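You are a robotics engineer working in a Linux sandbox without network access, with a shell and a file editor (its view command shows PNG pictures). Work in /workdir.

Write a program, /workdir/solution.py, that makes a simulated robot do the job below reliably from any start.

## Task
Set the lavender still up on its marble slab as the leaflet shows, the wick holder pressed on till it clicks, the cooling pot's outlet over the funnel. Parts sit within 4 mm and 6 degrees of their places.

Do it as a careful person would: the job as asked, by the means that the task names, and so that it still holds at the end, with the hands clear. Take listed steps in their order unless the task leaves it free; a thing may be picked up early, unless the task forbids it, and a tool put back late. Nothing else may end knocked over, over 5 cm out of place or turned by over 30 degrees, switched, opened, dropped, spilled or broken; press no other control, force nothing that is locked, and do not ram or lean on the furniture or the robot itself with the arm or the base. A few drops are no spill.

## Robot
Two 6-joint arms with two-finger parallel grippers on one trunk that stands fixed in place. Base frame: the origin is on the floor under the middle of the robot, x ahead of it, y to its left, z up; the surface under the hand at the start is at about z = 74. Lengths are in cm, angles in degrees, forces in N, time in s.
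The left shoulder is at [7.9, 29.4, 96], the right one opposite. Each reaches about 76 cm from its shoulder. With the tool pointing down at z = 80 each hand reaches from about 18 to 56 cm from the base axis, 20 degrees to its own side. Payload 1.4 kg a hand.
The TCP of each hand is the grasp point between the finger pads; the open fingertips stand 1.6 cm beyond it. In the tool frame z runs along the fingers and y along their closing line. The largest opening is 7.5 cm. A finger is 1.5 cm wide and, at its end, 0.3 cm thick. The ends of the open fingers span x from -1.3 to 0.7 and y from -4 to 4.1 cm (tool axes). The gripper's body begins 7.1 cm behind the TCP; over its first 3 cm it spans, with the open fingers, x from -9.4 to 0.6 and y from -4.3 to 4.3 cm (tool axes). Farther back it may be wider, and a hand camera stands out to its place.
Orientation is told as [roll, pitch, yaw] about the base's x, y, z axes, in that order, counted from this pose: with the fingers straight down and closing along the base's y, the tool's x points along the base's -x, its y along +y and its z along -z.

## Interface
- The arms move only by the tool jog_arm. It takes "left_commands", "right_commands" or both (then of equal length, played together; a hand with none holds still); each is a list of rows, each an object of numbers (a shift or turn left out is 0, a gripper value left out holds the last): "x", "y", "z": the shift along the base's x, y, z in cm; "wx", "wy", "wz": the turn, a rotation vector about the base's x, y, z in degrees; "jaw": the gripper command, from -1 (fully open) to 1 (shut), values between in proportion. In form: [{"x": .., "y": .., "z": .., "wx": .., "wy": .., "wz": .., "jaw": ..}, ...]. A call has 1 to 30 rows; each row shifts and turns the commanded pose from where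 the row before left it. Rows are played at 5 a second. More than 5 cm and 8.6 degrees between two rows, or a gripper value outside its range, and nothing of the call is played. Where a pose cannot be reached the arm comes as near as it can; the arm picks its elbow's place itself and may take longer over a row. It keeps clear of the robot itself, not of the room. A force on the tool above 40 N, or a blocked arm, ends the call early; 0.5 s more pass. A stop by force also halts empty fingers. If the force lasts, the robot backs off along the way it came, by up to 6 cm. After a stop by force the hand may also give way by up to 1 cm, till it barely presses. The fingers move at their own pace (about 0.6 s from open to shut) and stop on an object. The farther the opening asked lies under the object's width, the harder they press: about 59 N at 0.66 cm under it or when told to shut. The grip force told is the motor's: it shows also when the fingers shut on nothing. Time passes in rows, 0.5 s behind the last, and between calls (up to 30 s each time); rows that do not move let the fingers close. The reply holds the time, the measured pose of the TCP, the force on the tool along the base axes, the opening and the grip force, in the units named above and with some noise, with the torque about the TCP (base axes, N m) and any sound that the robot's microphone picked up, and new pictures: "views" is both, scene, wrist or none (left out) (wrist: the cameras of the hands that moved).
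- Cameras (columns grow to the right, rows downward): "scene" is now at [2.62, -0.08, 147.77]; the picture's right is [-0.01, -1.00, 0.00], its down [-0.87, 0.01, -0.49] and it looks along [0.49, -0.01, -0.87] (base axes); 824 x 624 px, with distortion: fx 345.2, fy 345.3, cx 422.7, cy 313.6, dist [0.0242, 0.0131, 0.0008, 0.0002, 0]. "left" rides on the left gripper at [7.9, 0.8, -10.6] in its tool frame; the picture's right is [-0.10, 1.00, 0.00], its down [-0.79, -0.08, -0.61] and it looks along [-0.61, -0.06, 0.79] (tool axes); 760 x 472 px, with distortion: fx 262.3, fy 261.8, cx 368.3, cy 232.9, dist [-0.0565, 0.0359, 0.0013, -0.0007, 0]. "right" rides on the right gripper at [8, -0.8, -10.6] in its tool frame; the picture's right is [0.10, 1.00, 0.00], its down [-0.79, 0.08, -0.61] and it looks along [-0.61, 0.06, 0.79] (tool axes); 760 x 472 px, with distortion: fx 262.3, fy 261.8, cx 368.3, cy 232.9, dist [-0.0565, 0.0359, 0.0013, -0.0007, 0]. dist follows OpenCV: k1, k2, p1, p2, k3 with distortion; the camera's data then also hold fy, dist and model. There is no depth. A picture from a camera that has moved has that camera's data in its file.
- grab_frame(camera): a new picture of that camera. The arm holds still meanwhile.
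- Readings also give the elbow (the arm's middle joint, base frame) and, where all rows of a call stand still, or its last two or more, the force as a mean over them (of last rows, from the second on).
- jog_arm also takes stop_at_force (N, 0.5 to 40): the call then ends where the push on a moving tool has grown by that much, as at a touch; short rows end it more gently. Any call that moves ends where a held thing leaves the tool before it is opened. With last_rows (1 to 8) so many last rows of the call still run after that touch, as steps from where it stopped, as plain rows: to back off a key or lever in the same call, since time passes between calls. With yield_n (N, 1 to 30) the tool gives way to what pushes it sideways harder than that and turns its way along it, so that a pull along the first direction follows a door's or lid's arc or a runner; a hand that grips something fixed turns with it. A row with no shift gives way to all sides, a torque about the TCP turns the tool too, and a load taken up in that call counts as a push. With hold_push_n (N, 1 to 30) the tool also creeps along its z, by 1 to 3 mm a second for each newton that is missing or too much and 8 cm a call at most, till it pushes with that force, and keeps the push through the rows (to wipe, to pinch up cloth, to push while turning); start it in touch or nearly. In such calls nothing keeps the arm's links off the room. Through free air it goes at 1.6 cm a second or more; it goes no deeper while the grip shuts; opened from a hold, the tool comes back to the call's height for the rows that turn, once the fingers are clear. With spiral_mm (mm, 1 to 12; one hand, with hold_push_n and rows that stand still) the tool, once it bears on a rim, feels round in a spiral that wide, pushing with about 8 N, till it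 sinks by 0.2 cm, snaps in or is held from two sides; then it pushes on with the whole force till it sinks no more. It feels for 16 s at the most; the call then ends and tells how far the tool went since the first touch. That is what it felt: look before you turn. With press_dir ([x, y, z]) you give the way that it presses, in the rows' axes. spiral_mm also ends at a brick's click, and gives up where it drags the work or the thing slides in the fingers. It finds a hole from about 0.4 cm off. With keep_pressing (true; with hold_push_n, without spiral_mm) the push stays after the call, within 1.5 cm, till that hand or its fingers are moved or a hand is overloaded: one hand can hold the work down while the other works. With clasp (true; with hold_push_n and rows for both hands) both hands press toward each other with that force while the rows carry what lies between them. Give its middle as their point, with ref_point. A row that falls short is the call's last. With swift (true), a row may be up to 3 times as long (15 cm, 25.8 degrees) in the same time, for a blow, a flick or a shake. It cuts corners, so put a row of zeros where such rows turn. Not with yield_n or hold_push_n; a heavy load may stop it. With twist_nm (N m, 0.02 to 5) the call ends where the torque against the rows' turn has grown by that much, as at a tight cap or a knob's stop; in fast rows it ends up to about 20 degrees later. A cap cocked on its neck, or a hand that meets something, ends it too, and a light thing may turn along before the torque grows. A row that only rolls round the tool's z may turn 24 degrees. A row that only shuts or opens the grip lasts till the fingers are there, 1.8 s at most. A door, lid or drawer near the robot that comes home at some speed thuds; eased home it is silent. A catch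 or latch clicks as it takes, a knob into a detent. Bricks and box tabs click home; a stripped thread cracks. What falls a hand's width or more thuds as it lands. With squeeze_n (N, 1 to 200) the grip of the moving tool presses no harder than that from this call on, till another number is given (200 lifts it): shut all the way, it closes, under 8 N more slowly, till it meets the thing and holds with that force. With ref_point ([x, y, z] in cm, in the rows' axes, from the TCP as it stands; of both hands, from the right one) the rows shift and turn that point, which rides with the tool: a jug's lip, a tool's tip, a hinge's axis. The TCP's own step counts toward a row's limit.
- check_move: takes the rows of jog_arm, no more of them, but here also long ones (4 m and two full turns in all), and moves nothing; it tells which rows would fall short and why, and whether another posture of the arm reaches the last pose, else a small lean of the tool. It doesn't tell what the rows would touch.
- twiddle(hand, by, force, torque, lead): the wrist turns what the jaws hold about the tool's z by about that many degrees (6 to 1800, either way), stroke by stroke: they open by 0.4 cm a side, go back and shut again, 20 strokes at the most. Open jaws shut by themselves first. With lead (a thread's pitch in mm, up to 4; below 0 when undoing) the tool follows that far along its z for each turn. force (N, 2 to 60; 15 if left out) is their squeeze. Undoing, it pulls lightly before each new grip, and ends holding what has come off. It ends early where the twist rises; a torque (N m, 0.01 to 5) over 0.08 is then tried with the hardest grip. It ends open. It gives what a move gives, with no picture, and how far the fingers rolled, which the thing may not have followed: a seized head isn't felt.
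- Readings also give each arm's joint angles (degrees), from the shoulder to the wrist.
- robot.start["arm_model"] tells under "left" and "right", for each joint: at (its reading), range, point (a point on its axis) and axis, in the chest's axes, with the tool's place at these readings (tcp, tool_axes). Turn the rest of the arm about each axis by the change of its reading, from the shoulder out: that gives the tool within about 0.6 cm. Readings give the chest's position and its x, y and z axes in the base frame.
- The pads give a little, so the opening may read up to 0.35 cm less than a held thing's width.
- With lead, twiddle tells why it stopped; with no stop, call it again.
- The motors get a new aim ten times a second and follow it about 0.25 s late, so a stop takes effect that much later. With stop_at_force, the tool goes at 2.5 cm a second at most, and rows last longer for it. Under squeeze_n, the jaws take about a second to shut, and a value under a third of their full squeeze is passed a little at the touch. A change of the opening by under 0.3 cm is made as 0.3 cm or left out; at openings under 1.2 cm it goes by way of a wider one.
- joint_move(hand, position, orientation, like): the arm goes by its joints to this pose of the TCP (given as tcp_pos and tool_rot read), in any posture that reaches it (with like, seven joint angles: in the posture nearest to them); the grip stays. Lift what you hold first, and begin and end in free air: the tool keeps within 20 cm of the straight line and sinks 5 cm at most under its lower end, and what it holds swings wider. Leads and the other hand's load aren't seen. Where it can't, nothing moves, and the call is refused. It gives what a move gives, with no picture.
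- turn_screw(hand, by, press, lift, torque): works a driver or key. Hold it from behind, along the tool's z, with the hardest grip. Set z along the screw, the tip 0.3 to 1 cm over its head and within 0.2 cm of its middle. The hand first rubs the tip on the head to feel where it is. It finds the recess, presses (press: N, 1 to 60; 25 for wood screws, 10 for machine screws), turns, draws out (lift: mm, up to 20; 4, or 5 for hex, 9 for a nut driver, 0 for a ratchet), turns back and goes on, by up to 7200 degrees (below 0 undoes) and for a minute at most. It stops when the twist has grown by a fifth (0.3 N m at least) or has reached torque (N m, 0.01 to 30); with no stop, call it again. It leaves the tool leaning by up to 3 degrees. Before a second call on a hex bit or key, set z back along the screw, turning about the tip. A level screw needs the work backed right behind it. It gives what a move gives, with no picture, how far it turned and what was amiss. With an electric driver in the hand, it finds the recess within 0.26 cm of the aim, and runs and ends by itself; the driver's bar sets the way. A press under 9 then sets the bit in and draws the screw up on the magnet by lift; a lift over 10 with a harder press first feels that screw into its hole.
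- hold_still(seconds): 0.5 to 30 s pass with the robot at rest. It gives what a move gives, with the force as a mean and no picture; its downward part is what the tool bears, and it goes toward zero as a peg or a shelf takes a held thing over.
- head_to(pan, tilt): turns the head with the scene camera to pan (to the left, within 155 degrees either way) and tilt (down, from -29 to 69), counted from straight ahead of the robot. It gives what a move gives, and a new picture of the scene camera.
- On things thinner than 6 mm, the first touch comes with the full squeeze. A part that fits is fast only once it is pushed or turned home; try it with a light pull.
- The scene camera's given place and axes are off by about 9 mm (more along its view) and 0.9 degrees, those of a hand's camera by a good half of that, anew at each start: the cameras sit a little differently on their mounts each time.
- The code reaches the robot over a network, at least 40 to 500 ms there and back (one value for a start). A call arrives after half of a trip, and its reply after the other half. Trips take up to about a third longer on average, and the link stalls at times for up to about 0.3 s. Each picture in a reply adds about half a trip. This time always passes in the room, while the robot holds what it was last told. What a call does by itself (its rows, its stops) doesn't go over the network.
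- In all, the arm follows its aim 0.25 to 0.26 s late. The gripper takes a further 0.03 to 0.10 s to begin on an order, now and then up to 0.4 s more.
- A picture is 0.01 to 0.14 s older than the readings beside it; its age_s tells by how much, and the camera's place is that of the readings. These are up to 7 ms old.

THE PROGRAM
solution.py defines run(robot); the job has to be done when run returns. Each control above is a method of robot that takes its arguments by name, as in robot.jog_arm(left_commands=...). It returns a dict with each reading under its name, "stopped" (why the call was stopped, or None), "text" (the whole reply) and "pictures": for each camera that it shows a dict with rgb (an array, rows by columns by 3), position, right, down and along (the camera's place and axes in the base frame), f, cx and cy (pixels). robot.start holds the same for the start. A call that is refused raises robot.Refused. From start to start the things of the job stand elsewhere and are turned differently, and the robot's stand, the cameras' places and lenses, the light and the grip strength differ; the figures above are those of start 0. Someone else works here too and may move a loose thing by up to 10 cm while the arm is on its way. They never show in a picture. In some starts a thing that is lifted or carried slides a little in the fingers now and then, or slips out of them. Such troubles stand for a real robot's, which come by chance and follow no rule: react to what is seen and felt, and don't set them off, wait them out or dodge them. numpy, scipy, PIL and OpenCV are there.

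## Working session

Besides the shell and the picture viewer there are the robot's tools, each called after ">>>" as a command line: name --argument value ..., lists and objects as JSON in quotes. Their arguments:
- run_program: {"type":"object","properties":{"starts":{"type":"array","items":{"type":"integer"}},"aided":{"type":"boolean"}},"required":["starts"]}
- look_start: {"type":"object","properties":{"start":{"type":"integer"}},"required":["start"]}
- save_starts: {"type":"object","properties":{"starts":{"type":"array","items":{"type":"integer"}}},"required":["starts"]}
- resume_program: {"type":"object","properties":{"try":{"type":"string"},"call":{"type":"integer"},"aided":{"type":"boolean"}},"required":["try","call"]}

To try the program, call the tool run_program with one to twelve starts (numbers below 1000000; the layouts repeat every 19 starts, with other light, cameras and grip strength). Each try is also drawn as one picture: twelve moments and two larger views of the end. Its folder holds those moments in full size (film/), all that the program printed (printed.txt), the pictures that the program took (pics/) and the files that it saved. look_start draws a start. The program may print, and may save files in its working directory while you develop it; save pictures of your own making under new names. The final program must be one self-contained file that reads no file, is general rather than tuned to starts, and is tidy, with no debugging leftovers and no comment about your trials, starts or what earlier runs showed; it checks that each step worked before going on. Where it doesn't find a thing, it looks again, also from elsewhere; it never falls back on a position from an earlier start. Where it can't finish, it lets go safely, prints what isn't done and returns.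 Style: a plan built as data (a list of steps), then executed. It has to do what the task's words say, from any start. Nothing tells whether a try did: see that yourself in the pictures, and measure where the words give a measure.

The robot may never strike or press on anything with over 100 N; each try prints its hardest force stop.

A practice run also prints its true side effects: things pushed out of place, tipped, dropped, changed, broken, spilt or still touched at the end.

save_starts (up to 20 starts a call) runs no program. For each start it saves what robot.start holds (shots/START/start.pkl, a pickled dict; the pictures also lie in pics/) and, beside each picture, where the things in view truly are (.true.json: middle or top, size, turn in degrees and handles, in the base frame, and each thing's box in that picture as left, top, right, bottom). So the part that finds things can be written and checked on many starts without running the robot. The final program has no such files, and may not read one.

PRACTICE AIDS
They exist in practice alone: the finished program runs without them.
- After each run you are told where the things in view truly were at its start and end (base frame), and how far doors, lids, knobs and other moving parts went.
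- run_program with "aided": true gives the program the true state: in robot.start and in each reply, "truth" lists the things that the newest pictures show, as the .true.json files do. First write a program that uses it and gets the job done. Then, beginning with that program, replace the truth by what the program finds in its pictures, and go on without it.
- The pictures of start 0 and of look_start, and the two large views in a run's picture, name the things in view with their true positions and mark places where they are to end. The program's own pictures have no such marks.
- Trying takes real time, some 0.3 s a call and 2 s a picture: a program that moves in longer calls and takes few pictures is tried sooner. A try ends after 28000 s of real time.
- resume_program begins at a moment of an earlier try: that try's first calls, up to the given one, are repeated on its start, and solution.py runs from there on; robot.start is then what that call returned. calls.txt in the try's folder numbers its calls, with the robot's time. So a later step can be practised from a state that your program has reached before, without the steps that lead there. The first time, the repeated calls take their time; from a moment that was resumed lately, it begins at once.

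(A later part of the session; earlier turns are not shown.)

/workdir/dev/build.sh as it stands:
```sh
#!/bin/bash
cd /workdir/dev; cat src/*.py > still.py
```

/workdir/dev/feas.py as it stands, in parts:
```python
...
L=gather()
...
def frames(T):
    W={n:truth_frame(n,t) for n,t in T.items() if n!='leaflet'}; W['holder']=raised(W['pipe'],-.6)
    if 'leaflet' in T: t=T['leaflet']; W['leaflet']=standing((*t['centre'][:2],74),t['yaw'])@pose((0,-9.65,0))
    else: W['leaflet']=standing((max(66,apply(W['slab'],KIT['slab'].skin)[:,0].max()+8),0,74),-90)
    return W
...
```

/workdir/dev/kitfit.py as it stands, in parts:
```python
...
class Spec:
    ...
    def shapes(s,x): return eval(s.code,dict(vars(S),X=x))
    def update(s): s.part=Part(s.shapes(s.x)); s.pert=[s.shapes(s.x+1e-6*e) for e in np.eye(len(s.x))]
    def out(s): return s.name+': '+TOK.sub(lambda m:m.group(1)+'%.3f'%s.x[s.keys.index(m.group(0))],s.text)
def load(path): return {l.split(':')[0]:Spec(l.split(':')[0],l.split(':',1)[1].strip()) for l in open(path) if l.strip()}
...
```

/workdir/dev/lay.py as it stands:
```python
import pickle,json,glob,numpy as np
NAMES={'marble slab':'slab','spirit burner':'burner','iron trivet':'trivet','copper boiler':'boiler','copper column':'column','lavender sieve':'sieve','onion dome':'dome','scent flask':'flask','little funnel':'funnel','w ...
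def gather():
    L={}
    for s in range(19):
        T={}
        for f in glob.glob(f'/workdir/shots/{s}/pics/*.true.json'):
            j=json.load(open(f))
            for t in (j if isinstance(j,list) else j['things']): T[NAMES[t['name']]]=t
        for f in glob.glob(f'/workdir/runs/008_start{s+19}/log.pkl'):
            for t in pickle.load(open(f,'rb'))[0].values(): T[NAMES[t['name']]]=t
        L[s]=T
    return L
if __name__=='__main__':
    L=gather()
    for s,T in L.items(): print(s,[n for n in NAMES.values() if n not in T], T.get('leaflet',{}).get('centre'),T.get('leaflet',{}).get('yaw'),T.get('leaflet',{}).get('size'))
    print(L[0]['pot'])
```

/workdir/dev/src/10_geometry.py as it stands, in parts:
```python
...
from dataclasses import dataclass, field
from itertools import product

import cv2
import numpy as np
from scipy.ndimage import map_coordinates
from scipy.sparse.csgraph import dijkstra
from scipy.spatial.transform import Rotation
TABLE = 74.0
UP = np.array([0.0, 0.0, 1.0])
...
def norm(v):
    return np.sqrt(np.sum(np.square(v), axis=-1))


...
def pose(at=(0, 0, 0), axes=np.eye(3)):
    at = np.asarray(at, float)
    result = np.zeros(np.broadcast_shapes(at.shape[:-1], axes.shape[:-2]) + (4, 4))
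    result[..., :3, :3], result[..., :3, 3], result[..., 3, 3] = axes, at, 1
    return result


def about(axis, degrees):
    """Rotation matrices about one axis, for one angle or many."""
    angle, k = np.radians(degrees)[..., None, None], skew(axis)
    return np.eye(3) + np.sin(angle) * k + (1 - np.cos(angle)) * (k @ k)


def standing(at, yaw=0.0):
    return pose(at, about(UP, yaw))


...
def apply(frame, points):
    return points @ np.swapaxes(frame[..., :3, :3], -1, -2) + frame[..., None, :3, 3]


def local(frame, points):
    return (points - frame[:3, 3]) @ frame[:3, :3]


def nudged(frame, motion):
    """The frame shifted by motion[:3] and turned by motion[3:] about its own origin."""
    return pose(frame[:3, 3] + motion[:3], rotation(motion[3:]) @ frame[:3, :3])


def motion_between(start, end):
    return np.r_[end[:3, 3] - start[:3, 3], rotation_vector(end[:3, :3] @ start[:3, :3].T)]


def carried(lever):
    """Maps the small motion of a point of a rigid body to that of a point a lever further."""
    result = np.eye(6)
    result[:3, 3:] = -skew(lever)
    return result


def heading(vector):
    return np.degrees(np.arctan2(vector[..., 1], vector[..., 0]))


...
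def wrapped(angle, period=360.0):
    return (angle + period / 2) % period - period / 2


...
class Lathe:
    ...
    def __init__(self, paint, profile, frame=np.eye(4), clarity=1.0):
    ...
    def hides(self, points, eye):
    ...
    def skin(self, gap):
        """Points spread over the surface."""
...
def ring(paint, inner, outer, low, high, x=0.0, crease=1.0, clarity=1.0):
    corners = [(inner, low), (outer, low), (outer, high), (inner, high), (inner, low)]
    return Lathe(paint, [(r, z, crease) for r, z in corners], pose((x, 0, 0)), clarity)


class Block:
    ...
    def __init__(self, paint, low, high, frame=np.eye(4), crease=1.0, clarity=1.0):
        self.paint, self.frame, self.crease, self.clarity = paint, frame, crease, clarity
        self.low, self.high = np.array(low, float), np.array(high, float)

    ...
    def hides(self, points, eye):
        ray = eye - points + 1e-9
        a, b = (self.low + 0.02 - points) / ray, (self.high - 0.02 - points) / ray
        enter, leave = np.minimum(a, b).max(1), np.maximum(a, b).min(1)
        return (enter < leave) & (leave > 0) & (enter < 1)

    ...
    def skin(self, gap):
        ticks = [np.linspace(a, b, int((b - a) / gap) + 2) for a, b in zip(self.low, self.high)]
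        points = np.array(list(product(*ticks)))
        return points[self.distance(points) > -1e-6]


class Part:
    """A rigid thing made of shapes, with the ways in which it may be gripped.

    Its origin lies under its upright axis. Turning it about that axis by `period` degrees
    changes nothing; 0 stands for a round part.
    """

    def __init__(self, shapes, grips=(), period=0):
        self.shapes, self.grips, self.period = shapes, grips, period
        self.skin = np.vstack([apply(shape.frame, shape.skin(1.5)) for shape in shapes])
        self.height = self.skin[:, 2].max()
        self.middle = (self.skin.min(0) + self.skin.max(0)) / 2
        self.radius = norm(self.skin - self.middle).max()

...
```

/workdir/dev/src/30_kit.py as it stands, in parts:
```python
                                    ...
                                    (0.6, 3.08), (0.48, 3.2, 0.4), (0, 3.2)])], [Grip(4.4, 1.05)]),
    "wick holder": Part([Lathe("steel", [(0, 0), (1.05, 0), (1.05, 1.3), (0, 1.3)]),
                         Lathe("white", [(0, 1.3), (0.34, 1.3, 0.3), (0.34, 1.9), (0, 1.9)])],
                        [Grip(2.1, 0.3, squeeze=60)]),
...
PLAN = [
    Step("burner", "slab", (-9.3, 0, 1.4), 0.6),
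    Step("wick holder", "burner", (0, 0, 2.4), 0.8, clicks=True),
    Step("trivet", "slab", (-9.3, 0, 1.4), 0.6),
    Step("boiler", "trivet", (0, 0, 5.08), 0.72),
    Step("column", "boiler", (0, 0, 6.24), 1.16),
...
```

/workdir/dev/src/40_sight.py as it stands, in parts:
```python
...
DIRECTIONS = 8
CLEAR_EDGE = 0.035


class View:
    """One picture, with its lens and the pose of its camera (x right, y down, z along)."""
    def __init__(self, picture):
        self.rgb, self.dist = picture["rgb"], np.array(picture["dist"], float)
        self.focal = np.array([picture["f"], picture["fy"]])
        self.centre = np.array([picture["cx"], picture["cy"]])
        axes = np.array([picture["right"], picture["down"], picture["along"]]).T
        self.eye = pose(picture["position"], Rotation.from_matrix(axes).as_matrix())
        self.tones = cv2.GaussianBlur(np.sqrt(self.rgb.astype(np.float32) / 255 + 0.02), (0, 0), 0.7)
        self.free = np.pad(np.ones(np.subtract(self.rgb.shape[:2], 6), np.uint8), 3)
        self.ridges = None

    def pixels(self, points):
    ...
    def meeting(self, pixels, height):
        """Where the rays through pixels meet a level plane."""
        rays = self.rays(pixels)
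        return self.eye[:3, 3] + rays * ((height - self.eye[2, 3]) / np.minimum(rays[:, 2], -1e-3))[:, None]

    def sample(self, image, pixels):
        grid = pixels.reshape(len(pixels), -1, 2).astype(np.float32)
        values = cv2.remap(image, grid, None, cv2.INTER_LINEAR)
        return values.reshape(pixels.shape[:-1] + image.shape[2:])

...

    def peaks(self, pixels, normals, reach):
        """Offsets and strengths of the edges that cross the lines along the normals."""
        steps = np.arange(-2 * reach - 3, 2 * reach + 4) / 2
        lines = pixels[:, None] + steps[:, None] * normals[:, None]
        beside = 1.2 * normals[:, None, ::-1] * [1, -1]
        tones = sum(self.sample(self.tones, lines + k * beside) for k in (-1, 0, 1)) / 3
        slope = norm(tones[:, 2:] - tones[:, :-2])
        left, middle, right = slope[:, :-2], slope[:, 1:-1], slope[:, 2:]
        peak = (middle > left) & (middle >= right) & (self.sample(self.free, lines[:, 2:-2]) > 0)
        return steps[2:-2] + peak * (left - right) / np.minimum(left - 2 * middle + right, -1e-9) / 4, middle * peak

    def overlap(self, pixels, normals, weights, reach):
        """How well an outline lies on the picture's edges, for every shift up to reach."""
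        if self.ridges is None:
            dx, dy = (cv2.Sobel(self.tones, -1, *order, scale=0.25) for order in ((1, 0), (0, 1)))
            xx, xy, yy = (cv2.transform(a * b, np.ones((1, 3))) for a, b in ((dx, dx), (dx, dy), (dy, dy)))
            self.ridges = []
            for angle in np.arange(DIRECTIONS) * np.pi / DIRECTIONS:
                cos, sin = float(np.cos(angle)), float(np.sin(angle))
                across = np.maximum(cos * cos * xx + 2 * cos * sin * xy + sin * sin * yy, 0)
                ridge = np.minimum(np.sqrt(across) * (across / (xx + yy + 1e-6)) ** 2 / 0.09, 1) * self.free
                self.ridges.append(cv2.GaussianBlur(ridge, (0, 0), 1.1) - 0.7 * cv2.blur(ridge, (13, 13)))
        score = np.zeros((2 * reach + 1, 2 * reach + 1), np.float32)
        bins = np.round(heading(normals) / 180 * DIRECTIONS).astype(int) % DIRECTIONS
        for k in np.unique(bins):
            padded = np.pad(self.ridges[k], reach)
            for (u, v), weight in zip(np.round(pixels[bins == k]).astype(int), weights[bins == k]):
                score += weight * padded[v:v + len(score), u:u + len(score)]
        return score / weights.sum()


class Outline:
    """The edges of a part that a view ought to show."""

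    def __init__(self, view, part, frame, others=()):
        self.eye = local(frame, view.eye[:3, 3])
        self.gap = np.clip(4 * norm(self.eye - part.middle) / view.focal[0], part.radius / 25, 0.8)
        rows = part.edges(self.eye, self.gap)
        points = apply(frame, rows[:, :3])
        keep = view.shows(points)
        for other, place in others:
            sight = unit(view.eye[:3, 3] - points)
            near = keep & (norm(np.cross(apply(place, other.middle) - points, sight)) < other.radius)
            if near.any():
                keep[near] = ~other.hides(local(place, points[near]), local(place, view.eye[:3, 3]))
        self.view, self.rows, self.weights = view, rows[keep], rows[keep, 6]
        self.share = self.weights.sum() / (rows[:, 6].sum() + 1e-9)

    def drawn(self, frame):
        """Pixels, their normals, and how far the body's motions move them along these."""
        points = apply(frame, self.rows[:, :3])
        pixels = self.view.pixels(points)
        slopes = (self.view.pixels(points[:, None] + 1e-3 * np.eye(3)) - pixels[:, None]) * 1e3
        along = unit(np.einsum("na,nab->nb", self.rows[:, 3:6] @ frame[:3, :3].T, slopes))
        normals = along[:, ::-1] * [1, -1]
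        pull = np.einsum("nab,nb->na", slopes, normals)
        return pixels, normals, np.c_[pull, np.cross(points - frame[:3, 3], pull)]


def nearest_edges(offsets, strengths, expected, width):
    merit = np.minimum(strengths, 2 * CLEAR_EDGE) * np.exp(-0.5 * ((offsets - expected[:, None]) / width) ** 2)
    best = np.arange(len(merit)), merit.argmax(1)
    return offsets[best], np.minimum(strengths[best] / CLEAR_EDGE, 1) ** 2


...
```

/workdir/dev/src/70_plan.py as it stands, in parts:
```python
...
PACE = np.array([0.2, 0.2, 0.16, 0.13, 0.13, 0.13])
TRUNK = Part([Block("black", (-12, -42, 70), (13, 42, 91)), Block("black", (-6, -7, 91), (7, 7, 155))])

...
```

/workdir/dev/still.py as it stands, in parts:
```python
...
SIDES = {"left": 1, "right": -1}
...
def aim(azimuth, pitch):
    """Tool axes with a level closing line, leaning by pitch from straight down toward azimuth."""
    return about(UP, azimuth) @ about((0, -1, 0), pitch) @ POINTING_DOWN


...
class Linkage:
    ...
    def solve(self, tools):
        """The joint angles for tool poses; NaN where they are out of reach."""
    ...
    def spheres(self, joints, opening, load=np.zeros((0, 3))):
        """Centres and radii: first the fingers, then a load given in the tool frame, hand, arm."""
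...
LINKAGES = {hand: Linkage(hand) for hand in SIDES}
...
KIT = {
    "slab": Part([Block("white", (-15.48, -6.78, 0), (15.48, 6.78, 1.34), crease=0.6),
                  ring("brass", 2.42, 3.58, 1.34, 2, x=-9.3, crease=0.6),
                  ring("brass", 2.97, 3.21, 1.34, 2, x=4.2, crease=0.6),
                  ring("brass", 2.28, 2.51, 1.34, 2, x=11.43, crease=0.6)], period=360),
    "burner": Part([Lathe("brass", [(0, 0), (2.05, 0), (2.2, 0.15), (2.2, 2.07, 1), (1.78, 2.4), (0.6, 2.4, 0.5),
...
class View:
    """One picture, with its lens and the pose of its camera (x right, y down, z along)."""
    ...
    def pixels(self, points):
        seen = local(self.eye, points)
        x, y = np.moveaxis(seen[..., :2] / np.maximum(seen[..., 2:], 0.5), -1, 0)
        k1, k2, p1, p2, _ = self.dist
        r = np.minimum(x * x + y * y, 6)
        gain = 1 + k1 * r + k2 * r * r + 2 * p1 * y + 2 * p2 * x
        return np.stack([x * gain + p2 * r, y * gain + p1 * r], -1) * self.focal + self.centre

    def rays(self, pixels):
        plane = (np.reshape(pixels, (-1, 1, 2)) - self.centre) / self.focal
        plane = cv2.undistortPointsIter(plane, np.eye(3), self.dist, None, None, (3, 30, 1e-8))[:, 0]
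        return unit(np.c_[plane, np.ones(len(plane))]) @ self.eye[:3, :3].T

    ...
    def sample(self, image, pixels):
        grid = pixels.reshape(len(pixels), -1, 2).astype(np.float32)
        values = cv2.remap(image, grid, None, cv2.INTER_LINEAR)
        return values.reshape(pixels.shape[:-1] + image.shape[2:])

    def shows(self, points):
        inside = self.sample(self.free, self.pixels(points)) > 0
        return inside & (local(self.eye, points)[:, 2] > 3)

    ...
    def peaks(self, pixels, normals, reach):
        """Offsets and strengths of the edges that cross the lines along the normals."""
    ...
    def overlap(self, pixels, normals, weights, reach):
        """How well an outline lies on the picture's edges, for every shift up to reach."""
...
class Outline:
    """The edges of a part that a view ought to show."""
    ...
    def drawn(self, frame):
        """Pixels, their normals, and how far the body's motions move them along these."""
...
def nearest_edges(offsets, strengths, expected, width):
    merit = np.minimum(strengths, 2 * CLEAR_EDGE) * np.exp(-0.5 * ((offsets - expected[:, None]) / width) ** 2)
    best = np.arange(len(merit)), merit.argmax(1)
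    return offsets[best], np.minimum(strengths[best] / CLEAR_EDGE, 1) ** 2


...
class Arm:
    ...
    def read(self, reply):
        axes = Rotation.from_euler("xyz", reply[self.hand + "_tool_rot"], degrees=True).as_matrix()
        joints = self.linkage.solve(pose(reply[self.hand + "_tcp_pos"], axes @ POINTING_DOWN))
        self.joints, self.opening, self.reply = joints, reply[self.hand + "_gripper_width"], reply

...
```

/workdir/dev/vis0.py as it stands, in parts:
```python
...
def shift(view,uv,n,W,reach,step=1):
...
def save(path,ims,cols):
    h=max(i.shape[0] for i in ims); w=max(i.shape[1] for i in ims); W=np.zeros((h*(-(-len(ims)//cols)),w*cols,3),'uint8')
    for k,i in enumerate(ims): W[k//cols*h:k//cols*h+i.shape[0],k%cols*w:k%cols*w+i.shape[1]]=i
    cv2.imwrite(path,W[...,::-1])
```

```bash
cd /workdir/dev; export OMP_NUM_THREADS=1 OPENBLAS_NUM_THREADS=1; cat > heads.py <<'E'
from kitfit import *
from feas import L,frames
def head_views():
    H=[]
    for s in range(19):
        st=pickle.load(open(f'../shots/{s}/start.pkl','rb')); H.append((s,st['pictures']['scene'],st))
    for s in range(19,29):
        T,out=pickle.load(open(f'../runs/008_start{s}/log.pkl','rb')); H.append((s,out['scene'],None))
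    return H
def arms_of(st):
    if st is None: return {h:LINKAGES[h].solve(pose([25,48*s,100],aim(40.*s,0.))) for h,s in SIDES.items()}
    return {h:np.delete(st[h+'_joint angles'],2) for h in SIDES}
def mask_arms(v,st):
    for h,q in arms_of(st).items():
        c,r=LINKAGES[h].spheres(q,7.5); d=local(v.eye,c)[:,2]
        for p,a,b in zip(v.pixels(c),r,d): cv2.circle(v.free,(int(p[0]),int(p[1])),int((a*1.2+2)*v.focal[0]/b),0,-1)
if __name__=='__main__':
    EH={}; C={}
    for s,pic,st in head_views():
        v=View(pic); mask_arms(v,st); W=frames(L[s%19]); W.pop('leaflet'); e0=v.eye.copy()
        O={n:Outline(v,KIT[n],F) for n,F in W.items()}; O={n:o for n,o in O.items() if len(o.rows)>5}
        D=[o.drawn(W[n]) for n,o in O.items()]; P=np.vstack([d[0] for d in D]); Wt=np.concatenate([o.weights for o in O.values()]); sc=v.overlap(P,np.vstack([d[1] for d in D]),Wt,20)
        b=np.array(np.unravel_index(sc.argmax(),sc.shape))[::-1]-20; a,c=v.rays(np.array([P.mean(0),P.mean(0)+b])); v.eye=nudged(v.eye,np.r_[0,0,0,np.cross(c,a)])
        for w in (4,3,2,1.5,1,1):
            D={n:o.drawn(W[n]) for n,o in O.items()}; P=np.vstack([d[0] for d in D.values()]); Nn=np.vstack([d[1] for d in D.values()])
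            J=np.vstack([-D[n][2]@carried(W[n][:3,3]-v.eye[:3,3]) for n in O]); of,sg=v.peaks(P,Nn,int(2*w+2)); d=np.zeros(6); pr=np.diag(1/np.array([.5,.5,.5,.02,.02,.02])**2)
            for _ in range(4):
                r,c=nearest_edges(of,sg,J@d,w); tr=Wt*c/(1+((r-J@d)/(.6*w))**2)**2; d=np.linalg.solve((J.T*tr)@J/w**2+pr,(J.T*tr)@r/w**2)
            v.eye=nudged(v.eye,d)
        EH[s]=v.eye; print(s,round(tr.sum()/Wt.sum(),2),motion_between(e0,v.eye)*[1,1,1,57,57,57],end=' | ')
        lg=np.log(cv2.GaussianBlur(v.rgb.astype(np.float32),(0,0),.7)+8)
        X=np.array([(x,y,74) for x in range(32,70,2) for y in range(-40,41,2)],float); X=X[v.shows(X)]; tab=v.sample(lg,v.pixels(X)); ref=np.median(tab,0); C.setdefault('table',[]).append(tab-ref); C.setdefault('ref',[]).append(ref[None])
        for n,F in W.items():
            for sh in KIT[n].shapes:
                Y=apply(sh.frame,sh.skin(.5)); ey=local(F,v.eye[:3,3]); Y=Y[~KIT[n].hides(Y,ey)]; X=apply(F,Y); X=X[v.shows(X)] if len(X) else X
                if len(X): C.setdefault((n,sh.paint),[]).append(v.sample(lg,v.pixels(X))-ref)
    pickle.dump(EH,open('eh.pkl','wb')); print()
    M=np.array([[1,0,-1],[-.5,1,-.5],[1/3,1/3,1/3]])
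    for k,a in C.items(): a=np.vstack(a)@M.T; print(k,*np.percentile(a,[15,50,85],axis=0).T)
E
time python heads.py
```

```text
0 0.53 [ 0.38 -1.2  -0.88  0.46 -0.29  0.23] | 1 0.47 [ 0.88 -0.49 -1.38  1.01 -0.34  0.8 ] | 2 0.51 [ 1.29  0.   -0.2  -0.08  0.9  -0.76] | 3 0.49 [ 0.9   0.34 -0.94  0.65  0.36  0.57] | 4 0.47 [ 0.36 -0.48  0.46 -1.03 -1.08 -0.26] | 5 0.54 [-0.09  0.68 -0.81  0.17 -0.84  0.07] | 6 0.53 [-0.13 -0.37  0.25 -0.4   0.21 -0.13] | 7 0.45 [-0.35 -0.32  0.6   0.73 -0.03 -0.08] | 8 0.5 [ 0.3  -0.06  0.89  0.08  0.41 -0.09] | 9 0.5 [-0.64 -0.01 -1.93  0.59 -0.36 -0.34] | 10 0.51 [ 0.62 -0.31 -1.06  0.05 -0.81  0.06] | 11 0.49 [ 0.1  -0.52 -0.6  -0.12  0.97  0.01] | 12 0.51 [-1.33 -0.45  0.23 -0.06 -0.79  0.29] | 13 0.54 [-0.18  0.91 -0.64  0.12  0.03 -0.76] | 14 0.48 [ 0.33 -0.67 -1.16 -0.64  0.35  0.85] | 15 0.52 [0.79 0.03 0.46 0.18 0.02 0.02] | 16 0.53 [ 0.28 -0.53 -0.28  0.72  0.63 -0.01] | 17 0.55 [ 1.4   0.67 -0.47 -0.08  0.42  0.09] | 18 0.55 [ 0.5  -0.16 -0.68  0.63  0.94 -0.04] | 19 0.48 [ 0.75 -1.01 -0.07  1.08 -0.07 -0.85] | 20 0.48 [ 0.42 -0.94  0.13 -0.05 -0.46  0.05] | 21 0.53 [ 1.33 -0.7  -0.82  0.24 -0.06  0.57] | 22 0.49 [-0.32 -0.17  0.05  0.47 -0.87  0.87] | 23 0.5 [ 0.86 -0.21 -0.43 -0.02  0.25 -0.25] | 24 0.53 [ 0.25 -0.28 -0.49  0.61  0.74 -0.59] | 25 0.54 [ 1.22 -0.42 -0.5   0.25 -0.42  0.39] | 26 0.49 [-0.01  0.81  0.62  0.66  0.11 -0.44] | 27 0.49 [ 0.2  -0.01 -0.48  0.22 -0.41  0.92] | 28 0.5 [ 0.93 -0.41 -0.37 -0.1  -0.34  0.37] | 
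table [-0.08 -0.03  0.45] [-0.02  0.    0.03] [-0.38 -0.    0.27]
ref [-0.31 -0.23 -0.15] [0.04 0.05 0.06] [4.55 4.68 4.85]
('slab', 'white') [0.22 0.32 0.38] [-0.03 -0.02 -0.01] [0.1  0.41 0.56]
('slab', 'brass') [0.67 0.95 1.8 ] [0.05 0.15 0.49] [-0.46 -0.17  0.  ]
('burner', 'brass') [0.61 1.41 2.19] [0.14 0.37 0.68] [-0.76 -0.43 -0.08]
('trivet', 'black') [-0.34 -0.13  0.04] [-0.02  0.02  0.06] [-1.68 -1.21 -0.85]
('boiler', 'copper') [0.77 1.79 2.3 ] [-0.05  0.09  0.31] [-1.09 -0.72 -0.31]
('column', 'copper') [0.64 1.72 2.39] [-0.09  0.02  0.24] [-1.38 -0.95 -0.54]
('dome', 'copper') [0.65 1.44 2.15] [-0.05  0.04  0.28] [-0.99 -0.6  -0.18]
('flask', 'blue') [-1.5  -0.93 -0.43] [-0.11 -0.03  0.06] [-0.93 -0.56 -0.34]
('funnel', 'white') [0.17 0.25 0.3 ] [-0.03 -0.02 -0.01] [0.08 0.28 0.44]
('pedestal', 'walnut') [0.66 1.55 1.89] [0.01 0.18 0.32] [-1.16 -0.89 -0.61]
('pot', 'copper') [0.66 1.75 2.52] [-0.23 -0.04  0.19] [-1.47 -0.99 -0.58]
('pot', 'brass') [0.49 0.76 0.98] [0.09 0.14 0.2 ] [-0.57 -0.3  -0.05]
('coil', 'brass') [0.54 1.26 2.12] [0.07 0.23 0.54] [-0.98 -0.69 -0.34]
('coil', 'copper') [1.17 1.82 2.19] [-0.01  0.14  0.32] [-1.07 -0.69 -0.32]
('pipe', 'brass') [0.87 1.37 2.09] [0.11 0.26 0.56] [-0.69 -0.42 -0.1 ]
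('pipe', 'copper') [0.8  1.21 1.91] [-0.05  0.    0.2 ] [-0.59 -0.3  -0.04]
('thermometer', 'steel') [-0.03  0.23  0.33] [-0.03 -0.02  0.01] [-0.33  0.4   0.63]
('thermometer', 'white') [0.23 0.29 0.35] [-0.04 -0.03 -0.02] [0.39 0.56 0.65]
('wick holder', 'steel') [-0.16  0.07  0.24] [-0.03 -0.01  0.03] [-0.52 -0.14  0.19]
('wick holder', 'white') [0.25 0.29 0.34] [-0.04 -0.02 -0.01] [0.09 0.28 0.56]
('holder', 'wood') [0.58 0.75 0.9 ] [0.02 0.03 0.08] [-0.39  0.17  0.33]
('sieve', 'steel') [-0.3  -0.13  0.02] [-0.22 -0.03  0.05] [-0.63 -0.42 -0.12]
('sieve', 'purple') [-0.32 -0.21 -0.06] [-0.68 -0.48 -0.28] [-0.66 -0.45 -0.24]
real	0m12.184s
user	0m11.365s
sys	0m0.581s
```

```bash
cd /workdir/dev; export OMP_NUM_THREADS=1 OPENBLAS_NUM_THREADS=1; cat > t.py <<'E'
from heads import *
EH=pickle.load(open('eh.pkl','rb')); ims=[]
for s,pic,st in head_views():
    v=View(pic); v.eye=EH[s]; W=frames(L[s%19]); mask_arms(v,st); row=[]
    if s<19 and s not in (10,11,12,13,14,15,16,17,18): continue
    for n in ('wick holder','thermometer','funnel'):
        c=apply(W[n],KIT[n].middle)
        u,w=v.pixels(c)[0].round().astype(int); im=cv2.resize(v.rgb[w-17:w+18,u-17:u+18],None,fx=4,fy=4,interpolation=cv2.INTER_CUBIC); row.append(im)
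    ims.append(np.hstack(row))
save('../pics/a.png',ims,4)
E
python t.py
```

```text
(no output)
```

View /workdir/pics/a.png

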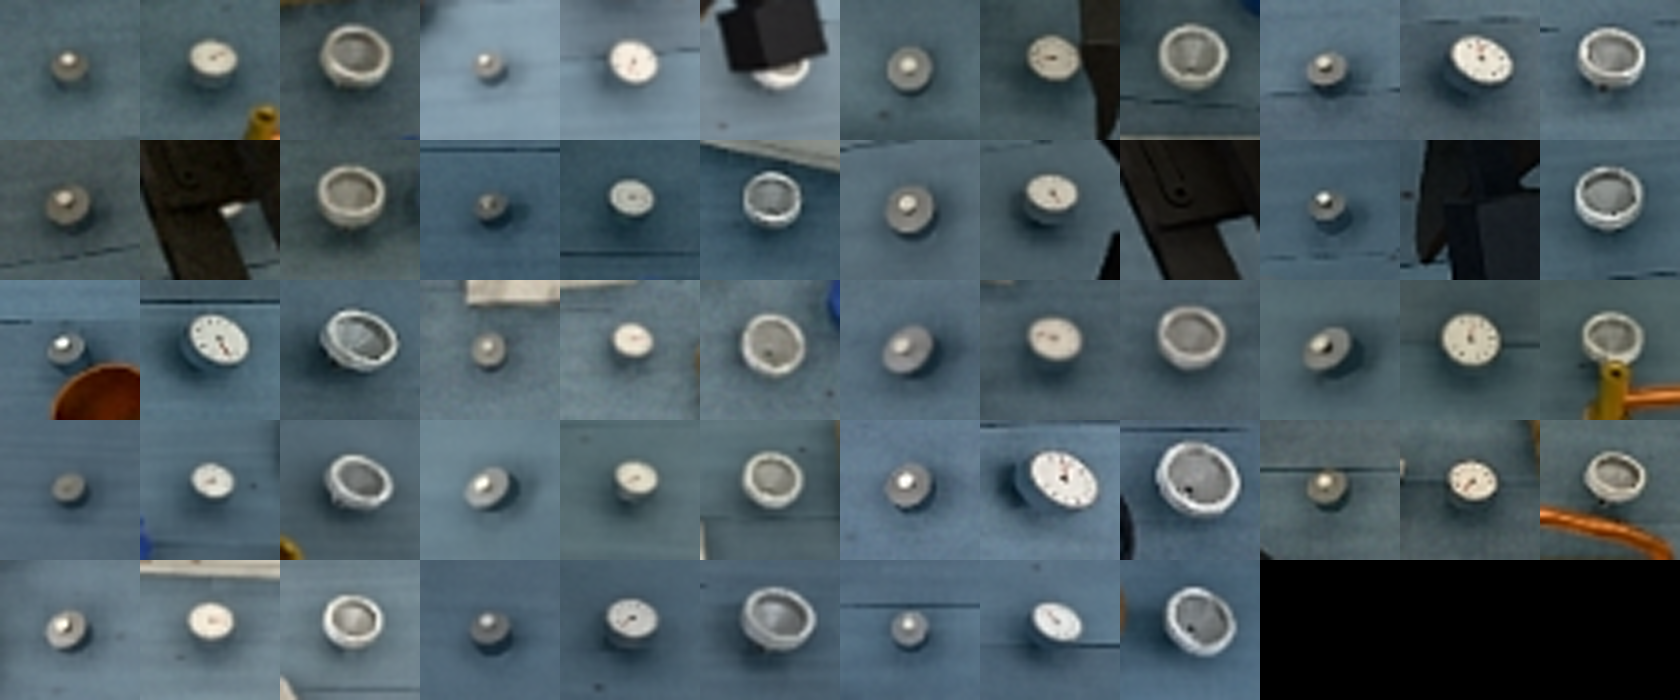

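```bash
cd /workdir/dev; export OMP_NUM_THREADS=1 OPENBLAS_NUM_THREADS=1; python - <<'E'
s=open('src/10_geometry.py').read()
s=s.replace('from itertools import product','from functools import cached_property\nfrom itertools import product').replace('import numpy as np\n','import numpy as np\nfrom numpy.lib.stride_tricks import sliding_window_view\n')
s=s.replace('''    def __init__(self, shapes, grips=(), period=0):
        self.shapes, self.grips, self.period = shapes, grips, period
''','''    def __init__(self, paint, shapes, grips=(), period=0):
        self.paint, self.shapes, self.grips, self.period = paint, shapes, grips, period
''')
s=s.replace('''    changes nothing; 0 stands for a round part.
''','''    changes nothing; 0 stands for a round part. `paint` is the colour that it is found by.
''')
open('src/10_geometry.py','w').write(s)
s=open('src/30_kit.py').read()
P={'slab':'white','burner':'brass','wick holder':'grey','trivet':'black','boiler':'copper','column':'copper','sieve':'purple','dome':'copper','flask':'blue','funnel':'white','pedestal':'walnut','pot':'copper','coil':'copper','pipe':'copper','thermometer':'white','holder':'wood','leaflet':'white'}
for n,p in P.items(): s=s.replace(f'    "{n}": Part([',f'    "{n}": Part("{p}", [\n        ')
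s=s.replace('''(1.05, 1.3), (0, 1.3)]),
''','''(1.05, 1.3), (0, 1.3)]), ring("grey", 0, 1.05, 1.28, 1.3, clarity=0),
''')
open('src/30_kit.py','w').write(s)
s=open('src/70_plan.py').read(); s=s.replace('TRUNK = Part([','TRUNK = Part("black", ['); open('src/70_plan.py','w').write(s)
s=open('kitfit.py').read(); s=s.replace('s.part=Part(','s.part=Part("",'); open('kitfit.py','w').write(s)
s=open('src/40_sight.py').read()
old=s[s.index('    def overlap('):s.index('class Outline:')]
new='''    @cached_property
    def ridges(self):
        """For each of several directions, where edges run across it, less the clutter about."""
        dx, dy = (cv2.Sobel(self.tones, -1, *order, scale=0.25) for order in ((1, 0), (0, 1)))
        xx, xy, yy = (cv2.transform(a * b, np.ones((1, 3))) for a, b in ((dx, dx), (dx, dy), (dy, dy)))
        layers = []
        for angle in np.arange(DIRECTIONS) * np.pi / DIRECTIONS:
            cos, sin = float(np.cos(angle)), float(np.sin(angle))
            across = np.maximum(cos * cos * xx + 2 * cos * sin * xy + sin * sin * yy, 0)
            ridge = np.minimum(np.sqrt(across) * (across / (xx + yy + 1e-6)) ** 2 / 0.07, 1) * self.free
            layers.append(cv2.GaussianBlur(ridge, (0, 0), 0.9) - 0.7 * cv2.blur(ridge, (13, 13)))
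        return np.pad(layers, MARGINS)

    @cached_property
    def paints(self):
        """For each paint, how much each pixel looks like it, judged against the table top."""
        logs = np.log(cv2.GaussianBlur(self.rgb.astype(np.float32), (0, 0), 0.7) + 8)
        spots = np.array(list(product(range(28, 75, 2), range(-46, 47, 2), [TABLE])))
        spots = spots[self.shows(spots)]
        samples = self.sample(logs, self.pixels(spots)) if len(spots) else logs[::20, ::20].reshape(-1, 3)
        warmth = samples[:, 0] - samples[:, 2]
        red, green, blue = cv2.split(logs - np.median(samples[warmth <= np.percentile(warmth, 70)], axis=0))
        warm, leaf, light = red - blue, green - (red + blue) / 2, (red + green + blue) / 3
        metal, yellow = ramp(warm, 0.5, 1.1), leaf / np.maximum(warm, 0.5)
        pale = ramp(warm, 0.06, 0.22) * ramp(warm, 0.7, 0.5)
        looks = {"table": ramp(abs(warm), 0.25, 0.12) * ramp(abs(leaf), 0.12, 0.06) * ramp(light, -0.9, -0.6),
                 "white": pale * ramp(light, -0.25, 0.15),
                 "grey": pale * ramp(light, -0.7, -0.4) * ramp(light, 0.55, 0.3),
                 "black": ramp(light, -0.6, -1.0) * ramp(abs(warm), 0.7, 0.45),
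                 "blue": ramp(warm, -0.3, -0.65),
                 "purple": ramp(leaf, -0.12, -0.3) * ramp(warm, 0.6, 0.3),
                 "wood": ramp(warm, 0.42, 0.6) * ramp(warm, 1.3, 1.0) * ramp(light, -0.6, -0.2),
                 "copper": metal * ramp(yellow, 0.28, 0.17),
                 "brass": metal * ramp(yellow, 0.1, 0.2),
                 "walnut": metal * ramp(abs(yellow - 0.13), 0.16, 0.07) * ramp(light, -0.2, -0.5)}
        return np.pad([looks[paint] * self.free for paint in PAINTS], MARGINS)


def ramp(values, zero, one):
    return np.clip((values - zero) / (one - zero), 0, 1)


def slide(stack, layers, pixels, weights, reach):
    """The weighted sum of a stack's layers at pixels, for every shift of them up to reach."""
    columns, rows = np.round(pixels).astype(int).T + MARGINS[1][0] - reach
    windows = sliding_window_view(stack, (2 * reach + 1,) * 2, axis=(1, 2))[layers, rows, columns]
    return np.tensordot(weights.astype(np.float32), windows, 1)


def summits(score, count):
    """The shifts at the highest local peaks of a score, with their heights."""
    rows, columns = np.nonzero(score == cv2.dilate(score, np.ones((3, 3), np.uint8)))
    best = np.argsort(-score[rows, columns])[:count]
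    return np.c_[columns, rows][best] - len(score) // 2, score[rows, columns][best]


def paint_score(view, part, frame, reach, others=()):
    """How well the colours inside and around a part's outline suit it, for every shift."""
    eye, corners = view.eye[:3, 3], view.pixels(apply(frame, part.skin))
    low, size = corners.min(0), np.ptp(corners, axis=0)
    step = np.sqrt(size.prod()) / 20 + 0.1
    grid = np.stack(np.meshgrid(*[np.arange(a - 4 * step, a + b + 4 * step, step) for a, b in zip(low, size)]), -1)
    pixels = grid.reshape(-1, 2)
    rays, distance = view.rays(pixels), norm(apply(frame, part.middle)[0] - eye)
    usable = view.sample(view.free, pixels) > 0
    for other, place in others:
        usable &= ~other.hides(local(place, eye + rays * distance), local(place, eye))
    paints = np.full(len(pixels), "", object)
    for shape in part.shapes:
        place = frame @ shape.frame
        paints[shape.hides(local(place, eye + rays * (distance + part.radius)), local(place, eye))] = shape.paint
    covered = (paints != "").astype(np.uint8).reshape(grid.shape[:2])
    around = usable & (cv2.dilate(covered, np.ones((7, 7), np.uint8)) > cv2.dilate(covered, None)).ravel()
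    paints[around] = part.paint
    inside = usable & np.isin(paints, PAINTS) & ~around
    weights = (inside / max(inside.sum(), 1) - around / max(around.sum(), 1))[inside | around]
    layers = np.array([PAINTS.index(paint) for paint in paints[inside | around]], int)
    return slide(view.paints, layers, pixels[inside | around], weights, reach)


'''
s=s.replace(old,new).replace("        self.ridges = None\n","")
s=s.replace('CLEAR_EDGE = 0.035\n','''CLEAR_EDGE = 0.035
MARGINS = ((0, 0), (60, 60), (60, 60))
PAINTS = ["table", "white", "grey", "black", "blue", "purple", "wood", "copper", "brass", "walnut"]
''')
s=s.replace('''

def nearest_edges''','''
    def overlap(self, frame, reach):
        """How well the outline lies on the picture's edges, for every shift up to reach."""
        pixels, normals, _ = self.drawn(frame)
        layers = np.round(heading(normals) / 180 * DIRECTIONS).astype(int) % DIRECTIONS
        return slide(self.view.ridges, layers, pixels, self.weights / self.weights.sum(), reach)


def nearest_edges''')
s=s.replace('''        grid = pixels.reshape(len(pixels), -1, 2).astype(np.float32)
        values = cv2.remap(image, grid, None, cv2.INTER_LINEAR)
''','''        if not len(pixels):
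            return np.zeros(pixels.shape[:-1] + image.shape[2:])
        values = cv2.remap(image, pixels.reshape(len(pixels), -1, 2).astype(np.float32), None, cv2.INTER_LINEAR)
''')
s=s.replace('''    def peaks(self''','''    def mask_spheres(self, centres, radii):
        depths = np.maximum(local(self.eye, centres)[:, 2], 5)
        for pixel, radius in zip(self.pixels(centres), (radii + 1.5) * self.focal[0] / depths):
            cv2.circle(self.free, tuple(int(p) for p in pixel), int(radius), 0, -1)

    def mask_part(self, part, frame):
        hull = cv2.convexHull(np.round(self.pixels(apply(frame, part.skin))).astype(np.int32))
        cv2.fillConvexPoly(self.free, hull, 0)

    def peaks(self''')
open('src/40_sight.py','w').write(s)
E
cat > src/45_find.py <<'E'

# ------------------------------------------------------------------- finding parts on the table

ON_TABLE = np.diag(1 / np.array([1.5, 1.5, 0.01, 1e-3, 1e-3, 0.15]) ** 2)


def table_spots(view, spacing):
    """A grid of points on as much of the table top as the view shows."""
    top = view.paints[0, 60:-60, 60:-60] > 0.5
    top = cv2.morphologyEx(top.astype(np.uint8), cv2.MORPH_OPEN, np.ones((7, 7), np.uint8))
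    spots = np.array(list(product(np.arange(20, 92, spacing), np.arange(-64, 64, spacing), [TABLE])))
    pieces = cv2.connectedComponents(cv2.dilate(top, np.ones((11, 11), np.uint8)))[1] * top
    middle = view.sample(pieces.astype(np.float32), np.round(view.pixels(spots[abs(spots[:, 1]) < 35])))
    piece = np.bincount(middle[middle > 0].astype(int), minlength=2).argmax()
    cv2.fillConvexPoly(top, cv2.convexHull(cv2.findNonZero((pieces == piece).astype(np.uint8))), 2)
    return spots[view.sample(top, view.pixels(spots)) == 2]


def likeness(view, part, frame, reach):
    """The best score of a part near a pose on the table, and the pose that has it."""
    outline = Outline(view, part, frame)
    if outline.share < 0.35:
        return 0.0, frame
    score = outline.overlap(frame, reach) * min(1, outline.share + 0.3) + paint_score(view, part, frame, reach)
    (shift,), (height,) = summits(score, 1)
    middle = apply(frame, part.middle)
    return height, pose(view.meeting(view.pixels(middle) + shift, middle[0, 2])[0] - middle[0]) @ frame


def candidates(view, part, yaws):
    """Likely poses of an upright part on the table, with their scores, the best first."""
    spacing = np.clip(0.55 * part.radius, 2, 10)
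    scale = view.focal[0] / norm(view.eye[:3, 3] - (50, 0, TABLE))
    paint = cv2.GaussianBlur(view.paints[PAINTS.index(part.paint), 60:-60, 60:-60], (0, 0), 0.25 * part.radius * scale + 0.5)
    spots = table_spots(view, spacing / 4)
    amounts = view.sample(paint, view.pixels(spots + part.middle[2] * UP))
    seeds = []
    for index in np.argsort(-amounts)[:np.sum(amounts > 0.2)]:
        if len(seeds) < 40 and all(norm(spots[index] - seed) > 1.5 * spacing for seed in seeds):
            seeds.append(spots[index])
    offset, reach = pose(-part.middle * (1, 1, 0)), int(0.9 * spacing * scale)
    found = [max((likeness(view, part, standing(seed, yaw) @ offset, reach) for yaw in yaws), key=first) for seed in seeds]
    refined = []
    for score, frame in sorted(found, key=first, reverse=True)[:8]:
        for _ in range(2):
            turns = (-8, -4, 0, 4, 8) if part.period else (0,)
            score, frame = max((likeness(view, part, frame @ standing((0, 0, 0), t), reach // 2 + 1) for t in turns), key=first)
        refined.append((score, frame))
    return sorted(refined, key=first, reverse=True)


def first(pair):
    return pair[0]

E
./build.sh; cat > t.py <<'E'
from heads import *
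import time
from multiprocessing import Pool
EH=pickle.load(open('eh.pkl','rb')); H=head_views()
KIT['both']=Part('wood',KIT['holder'].shapes+[type(s).__new__(type(s)) for s in []],period=360)
def job(k):
    s,pic,st=H[k]; v=View(pic); v.eye=EH[s]; W=frames(L[s%19]); mask_arms(v,st); t0=time.time(); out=f'{s:2}'; R={}
    for n in ['leaflet','slab','holder']+[p.part for p in PLAN if p.part!='pipe']:
        part=KIT[n]; yaws=np.arange(-110,-69,10.) if n=='leaflet' else np.arange(0,max(part.period,1),60 if n=='pot' else 20.)
        t1=time.time(); C=candidates(v,part,yaws); R[n]=C
        if n=='leaflet': out+=f' leaf {C[0][0]:.2f} {C[0][1][:2,3].round(1)} {heading(C[0][1][:3,0]):.0f}'+(str(W[n][:2,3].round(1)) if 'leaflet' in L[s%19] else '')+'\n   '; v.mask_part(part,C[0][1]); continue
        if Outline(v,part,W[n]).share<.7: out+=f' {n[:3]} -'; continue
        ok=[norm(F[:3,3]-W[n][:3,3])<1.5 and (not part.period or abs(wrapped(heading(F[:3,0])-heading(W[n][:3,0]),part.period))<12) for _,F in C]
        far=[c[0] for c in C if norm(c[1][:3,3]-W[n][:3,3])>3]
        out+=f' {n[:3]} {max([c[0] for c,o in zip(C,ok) if o],default=0)*100:.0f}/{max(far,default=0)*100:.0f}'
    return out+f' {time.time()-t0:.0f}s'
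with Pool(2) as p:
    for r in p.imap(job,range(10,29)): print(r,flush=True)
E
time python t.py
```

```text
multiprocessing.pool.RemoteTraceback: 
"""
Traceback (most recent call last):
  File "/workdir/dev/t.py", line 10, in job
    t1=time.time(); C=candidates(v,part,yaws); R[n]=C
                      ~~~~~~~~~~^^^^^^^^^^^^^
  File "/workdir/dev/still.py", line 764, in candidates
    spots = table_spots(view, spacing / 4)
  File "/workdir/dev/still.py", line 745, in table_spots
    return spots[view.sample(top, view.pixels(spots)) == 2]
                 ~~~~~~~~~~~^^^^^^^^^^^^^^^^^^^^^^^^^
  File "/workdir/dev/still.py", line 560, in sample
    values = cv2.remap(image, pixels.reshape(len(pixels), -1, 2).astype(np.float32), None, cv2.INTER_LINEAR)
cv2.error: OpenCV(4.12.0) /io/opencv/modules/imgproc/src/imgwarp.cpp:1713: error: (-215:Assertion failed) dst.cols < SHRT_MAX && dst.rows < SHRT_MAX && src.cols < SHRT_MAX && src.rows < SHRT_MAX in function 'remap'

"""

The above exception was the direct cause of the following exception:

Traceback (most recent call last):
  File "/workdir/dev/t.py", line 18, in <module>
    for r in p.imap(job,range(10,29)): print(r,flush=True)
             ~~~~~~^^^^^^^^^^^^^^^^^^
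cv2.error: OpenCV(4.12.0) /io/opencv/modules/imgproc/src/imgwarp.cpp:1713: error: (-215:Assertion failed) dst.cols < SHRT_MAX && dst.rows < SHRT_MAX && src.cols < SHRT_MAX && src.rows < SHRT_MAX in function 'remap'


real	0m6.401s
user	0m10.882s
sys	0m0.693s
```

```bash
cd /workdir/dev; export OMP_NUM_THREADS=1 OPENBLAS_NUM_THREADS=1; python - <<'E'
s=open('src/45_find.py').read()
s=s.replace('def table_spots(view, spacing):','def table_spots(view):').replace('np.arange(20, 92, spacing), np.arange(-64, 64, spacing)','np.arange(20, 92, 0.7), np.arange(-64, 64, 0.7)')
s=s.replace('def candidates(view, part, yaws):','def candidates(view, spots, part, yaws):').replace('    spots = table_spots(view, spacing / 4)\n','')
s=s.replace('''    for index in np.argsort(-amounts)[:np.sum(amounts > 0.2)]:
        if len(seeds) < 40 and all(norm(spots[index] - seed) > 1.5 * spacing for seed in seeds):
            seeds.append(spots[index])
''','''    while amounts.max() > 0.2 and len(seeds) < 30:
        seeds.append(spots[amounts.argmax()])
        amounts[norm(spots - seeds[-1]) < 1.5 * spacing] = 0
''')
open('src/45_find.py','w').write(s)
E
./build.sh; sed -i 's/candidates(v,part,yaws)/candidates(v,sp,part,yaws)/; s/; R={}/; R={}; sp=table_spots(v)/; s/v.mask_part(part,C\[0\]\[1\]); continue/v.mask_part(part,C[0][1]); del v.paints,v.ridges; continue/' t.py; time python t.py
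```

```text
10 leaf 0.69 [75.3 -6.9] -90
    sla 136/38 hol 127/112 bur 129/83 wic 133/85 tri 125/41 boi 143/103 col 145/133 sie 125/0 dom 141/102 fla 141/0 fun 140/136 ped 130/90 pot 145/118 coi 131/95 the 157/110 9s
11 leaf 0.70 [71.2 -6. ] -76
    sla 145/45 hol - bur 119/46 wic 106/80 tri 115/21 boi 136/94 col 142/139 sie 121/0 dom 130/101 fla - fun - ped 126/96 pot - coi - the 160/106 9s
12 leaf 0.52 [30.   9.8] -102
    sla - hol - bur 128/84 wic 140/67 tri - boi - col - sie - dom - fla - fun - ped - pot 0/113 coi 137/100 the - 4s
13 leaf 0.71 [74.9 -2.1] -80
    sla 137/36 hol 132/116 bur 131/71 wic 133/82 tri 128/32 boi 139/106 col 148/133 sie 129/0 dom 145/102 fla 138/36 fun 142/126 ped 129/88 pot 0/115 coi 138/90 the 150/123 11s
14 leaf 0.89 [ 78.1 -20.7] -96
    sla 137/101 hol - bur 125/82 wic 137/83 tri 123/39 boi 145/102 col 143/114 sie 130/0 dom 145/106 fla 130/0 fun 143/135 ped - pot 0/118 coi - the - 8s
15 leaf 0.84 [63.1  8.3] -104
    sla 137/40 hol 126/114 bur 130/68 wic 131/76 tri 119/43 boi 141/98 col 145/139 sie 129/0 dom 145/109 fla 141/42 fun 145/130 ped 127/73 pot 0/118 coi 131/94 the 164/115 12s
16 leaf 0.73 [68.5 -8.7] -100
    sla 134/89 hol - bur 129/81 wic 140/105 tri 0/28 boi 138/78 col 151/118 sie 130/0 dom 144/102 fla 149/0 fun - ped - pot - coi - the - 9s
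17 leaf 0.75 [74.4  1.6] -90
    sla - hol - bur 134/59 wic 135/79 tri 128/31 boi 143/82 col 150/134 sie 132/0 dom 143/103 fla - fun 149/129 ped 129/91 pot 0/116 coi - the - 8s
18 leaf 0.74 [72.5 -7.7] -86
    sla 137/35 hol 124/110 bur 129/76 wic 131/103 tri 130/35 boi 140/85 col 150/137 sie 128/0 dom 146/104 fla 143/0 fun 124/132 ped 134/89 pot 0/116 coi 136/104 the 153/109 10s
19 leaf 0.78 [68.2 -3.6] -86
    sla 140/42 hol 128/114 bur 133/82 wic 137/75 tri 121/32 boi 138/94 col 142/144 sie 125/0 dom 133/100 fla 136/0 fun 146/134 ped 134/93 pot 138/115 coi 133/94 the 158/112 11s
20 leaf 0.80 [69.3 -1.1] -100
    sla 134/43 hol 126/111 bur 128/83 wic 123/86 tri 123/24 boi 139/103 col 148/130 sie 138/0 dom 141/102 fla 141/39 fun 153/127 ped 132/87 pot 0/117 coi 135/84 the 159/110 12s
21 leaf 0.80 [74.7 19.1] -104
    sla 132/79 hol 128/114 bur 133/85 wic 127/87 tri 127/33 boi 144/101 col 147/129 sie 133/0 dom 144/112 fla 145/0 fun 139/128 ped 136/93 pot 0/118 coi 137/88 the 158/118 10s
22 leaf 0.81 [73.1  0.8] -86
    sla 137/81 hol 126/114 bur 132/66 wic 120/85 tri 123/31 boi 137/107 col 146/138 sie 127/0 dom 136/108 fla 132/0 fun 145/135 ped 129/93 pot 0/117 coi 133/94 the 160/112 10s
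23 leaf 0.82 [62.3 -1. ] -100[60.6 -0.9]
    sla 135/79 hol 127/112 bur 126/88 wic 0/95 tri 122/21 boi 138/93 col 146/139 sie 133/0 dom 137/106 fla 147/0 fun 148/133 ped 135/101 pot 0/117 coi 124/99 the 158/115 11s
24 leaf 0.73 [68.4 -7.9] -84
    sla 139/40 hol 128/112 bur 129/65 wic 141/85 tri 125/27 boi 137/97 col 145/131 sie 125/0 dom 142/104 fla 137/36 fun 144/129 ped 129/83 pot 0/114 coi 130/94 the 152/114 12s
25 leaf 0.76 [75.8 -0.4] -96
    sla 136/47 hol 131/116 bur 131/87 wic 144/84 tri 117/35 boi 142/97 col 147/132 sie 130/52 dom 144/115 fla 140/0 fun 136/132 ped 137/95 pot 141/117 coi 139/89 the 155/127 11s
26 leaf 0.84 [66.7 -0.9] -94
    sla 139/38 hol 131/115 bur 129/71 wic 131/91 tri 122/22 boi 140/100 col 146/137 sie 121/0 dom 143/107 fla 140/0 fun 150/131 ped 129/101 pot 0/120 coi 138/96 the 162/121 11s
27 leaf 0.74 [69.5 10.5] -104
    sla 142/79 hol 131/45 bur 134/80 wic 132/93 tri 122/30 boi 141/100 col 148/135 sie 125/0 dom 144/101 fla 147/0 fun 142/129 ped 133/90 pot 0/115 coi 138/91 the 154/108 12s
28 leaf 0.75 [68.8 -6.8] -84
    sla 133/43 hol 128/111 bur 123/68 wic 137/95 tri 125/48 boi 139/101 col 146/137 sie 135/0 dom 138/106 fla 145/39 fun 143/134 ped 123/81 pot 0/119 coi 118/95 the 153/119 11s
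real	1m40.823s
user	3m6.048s
sys	0m1.965s
```

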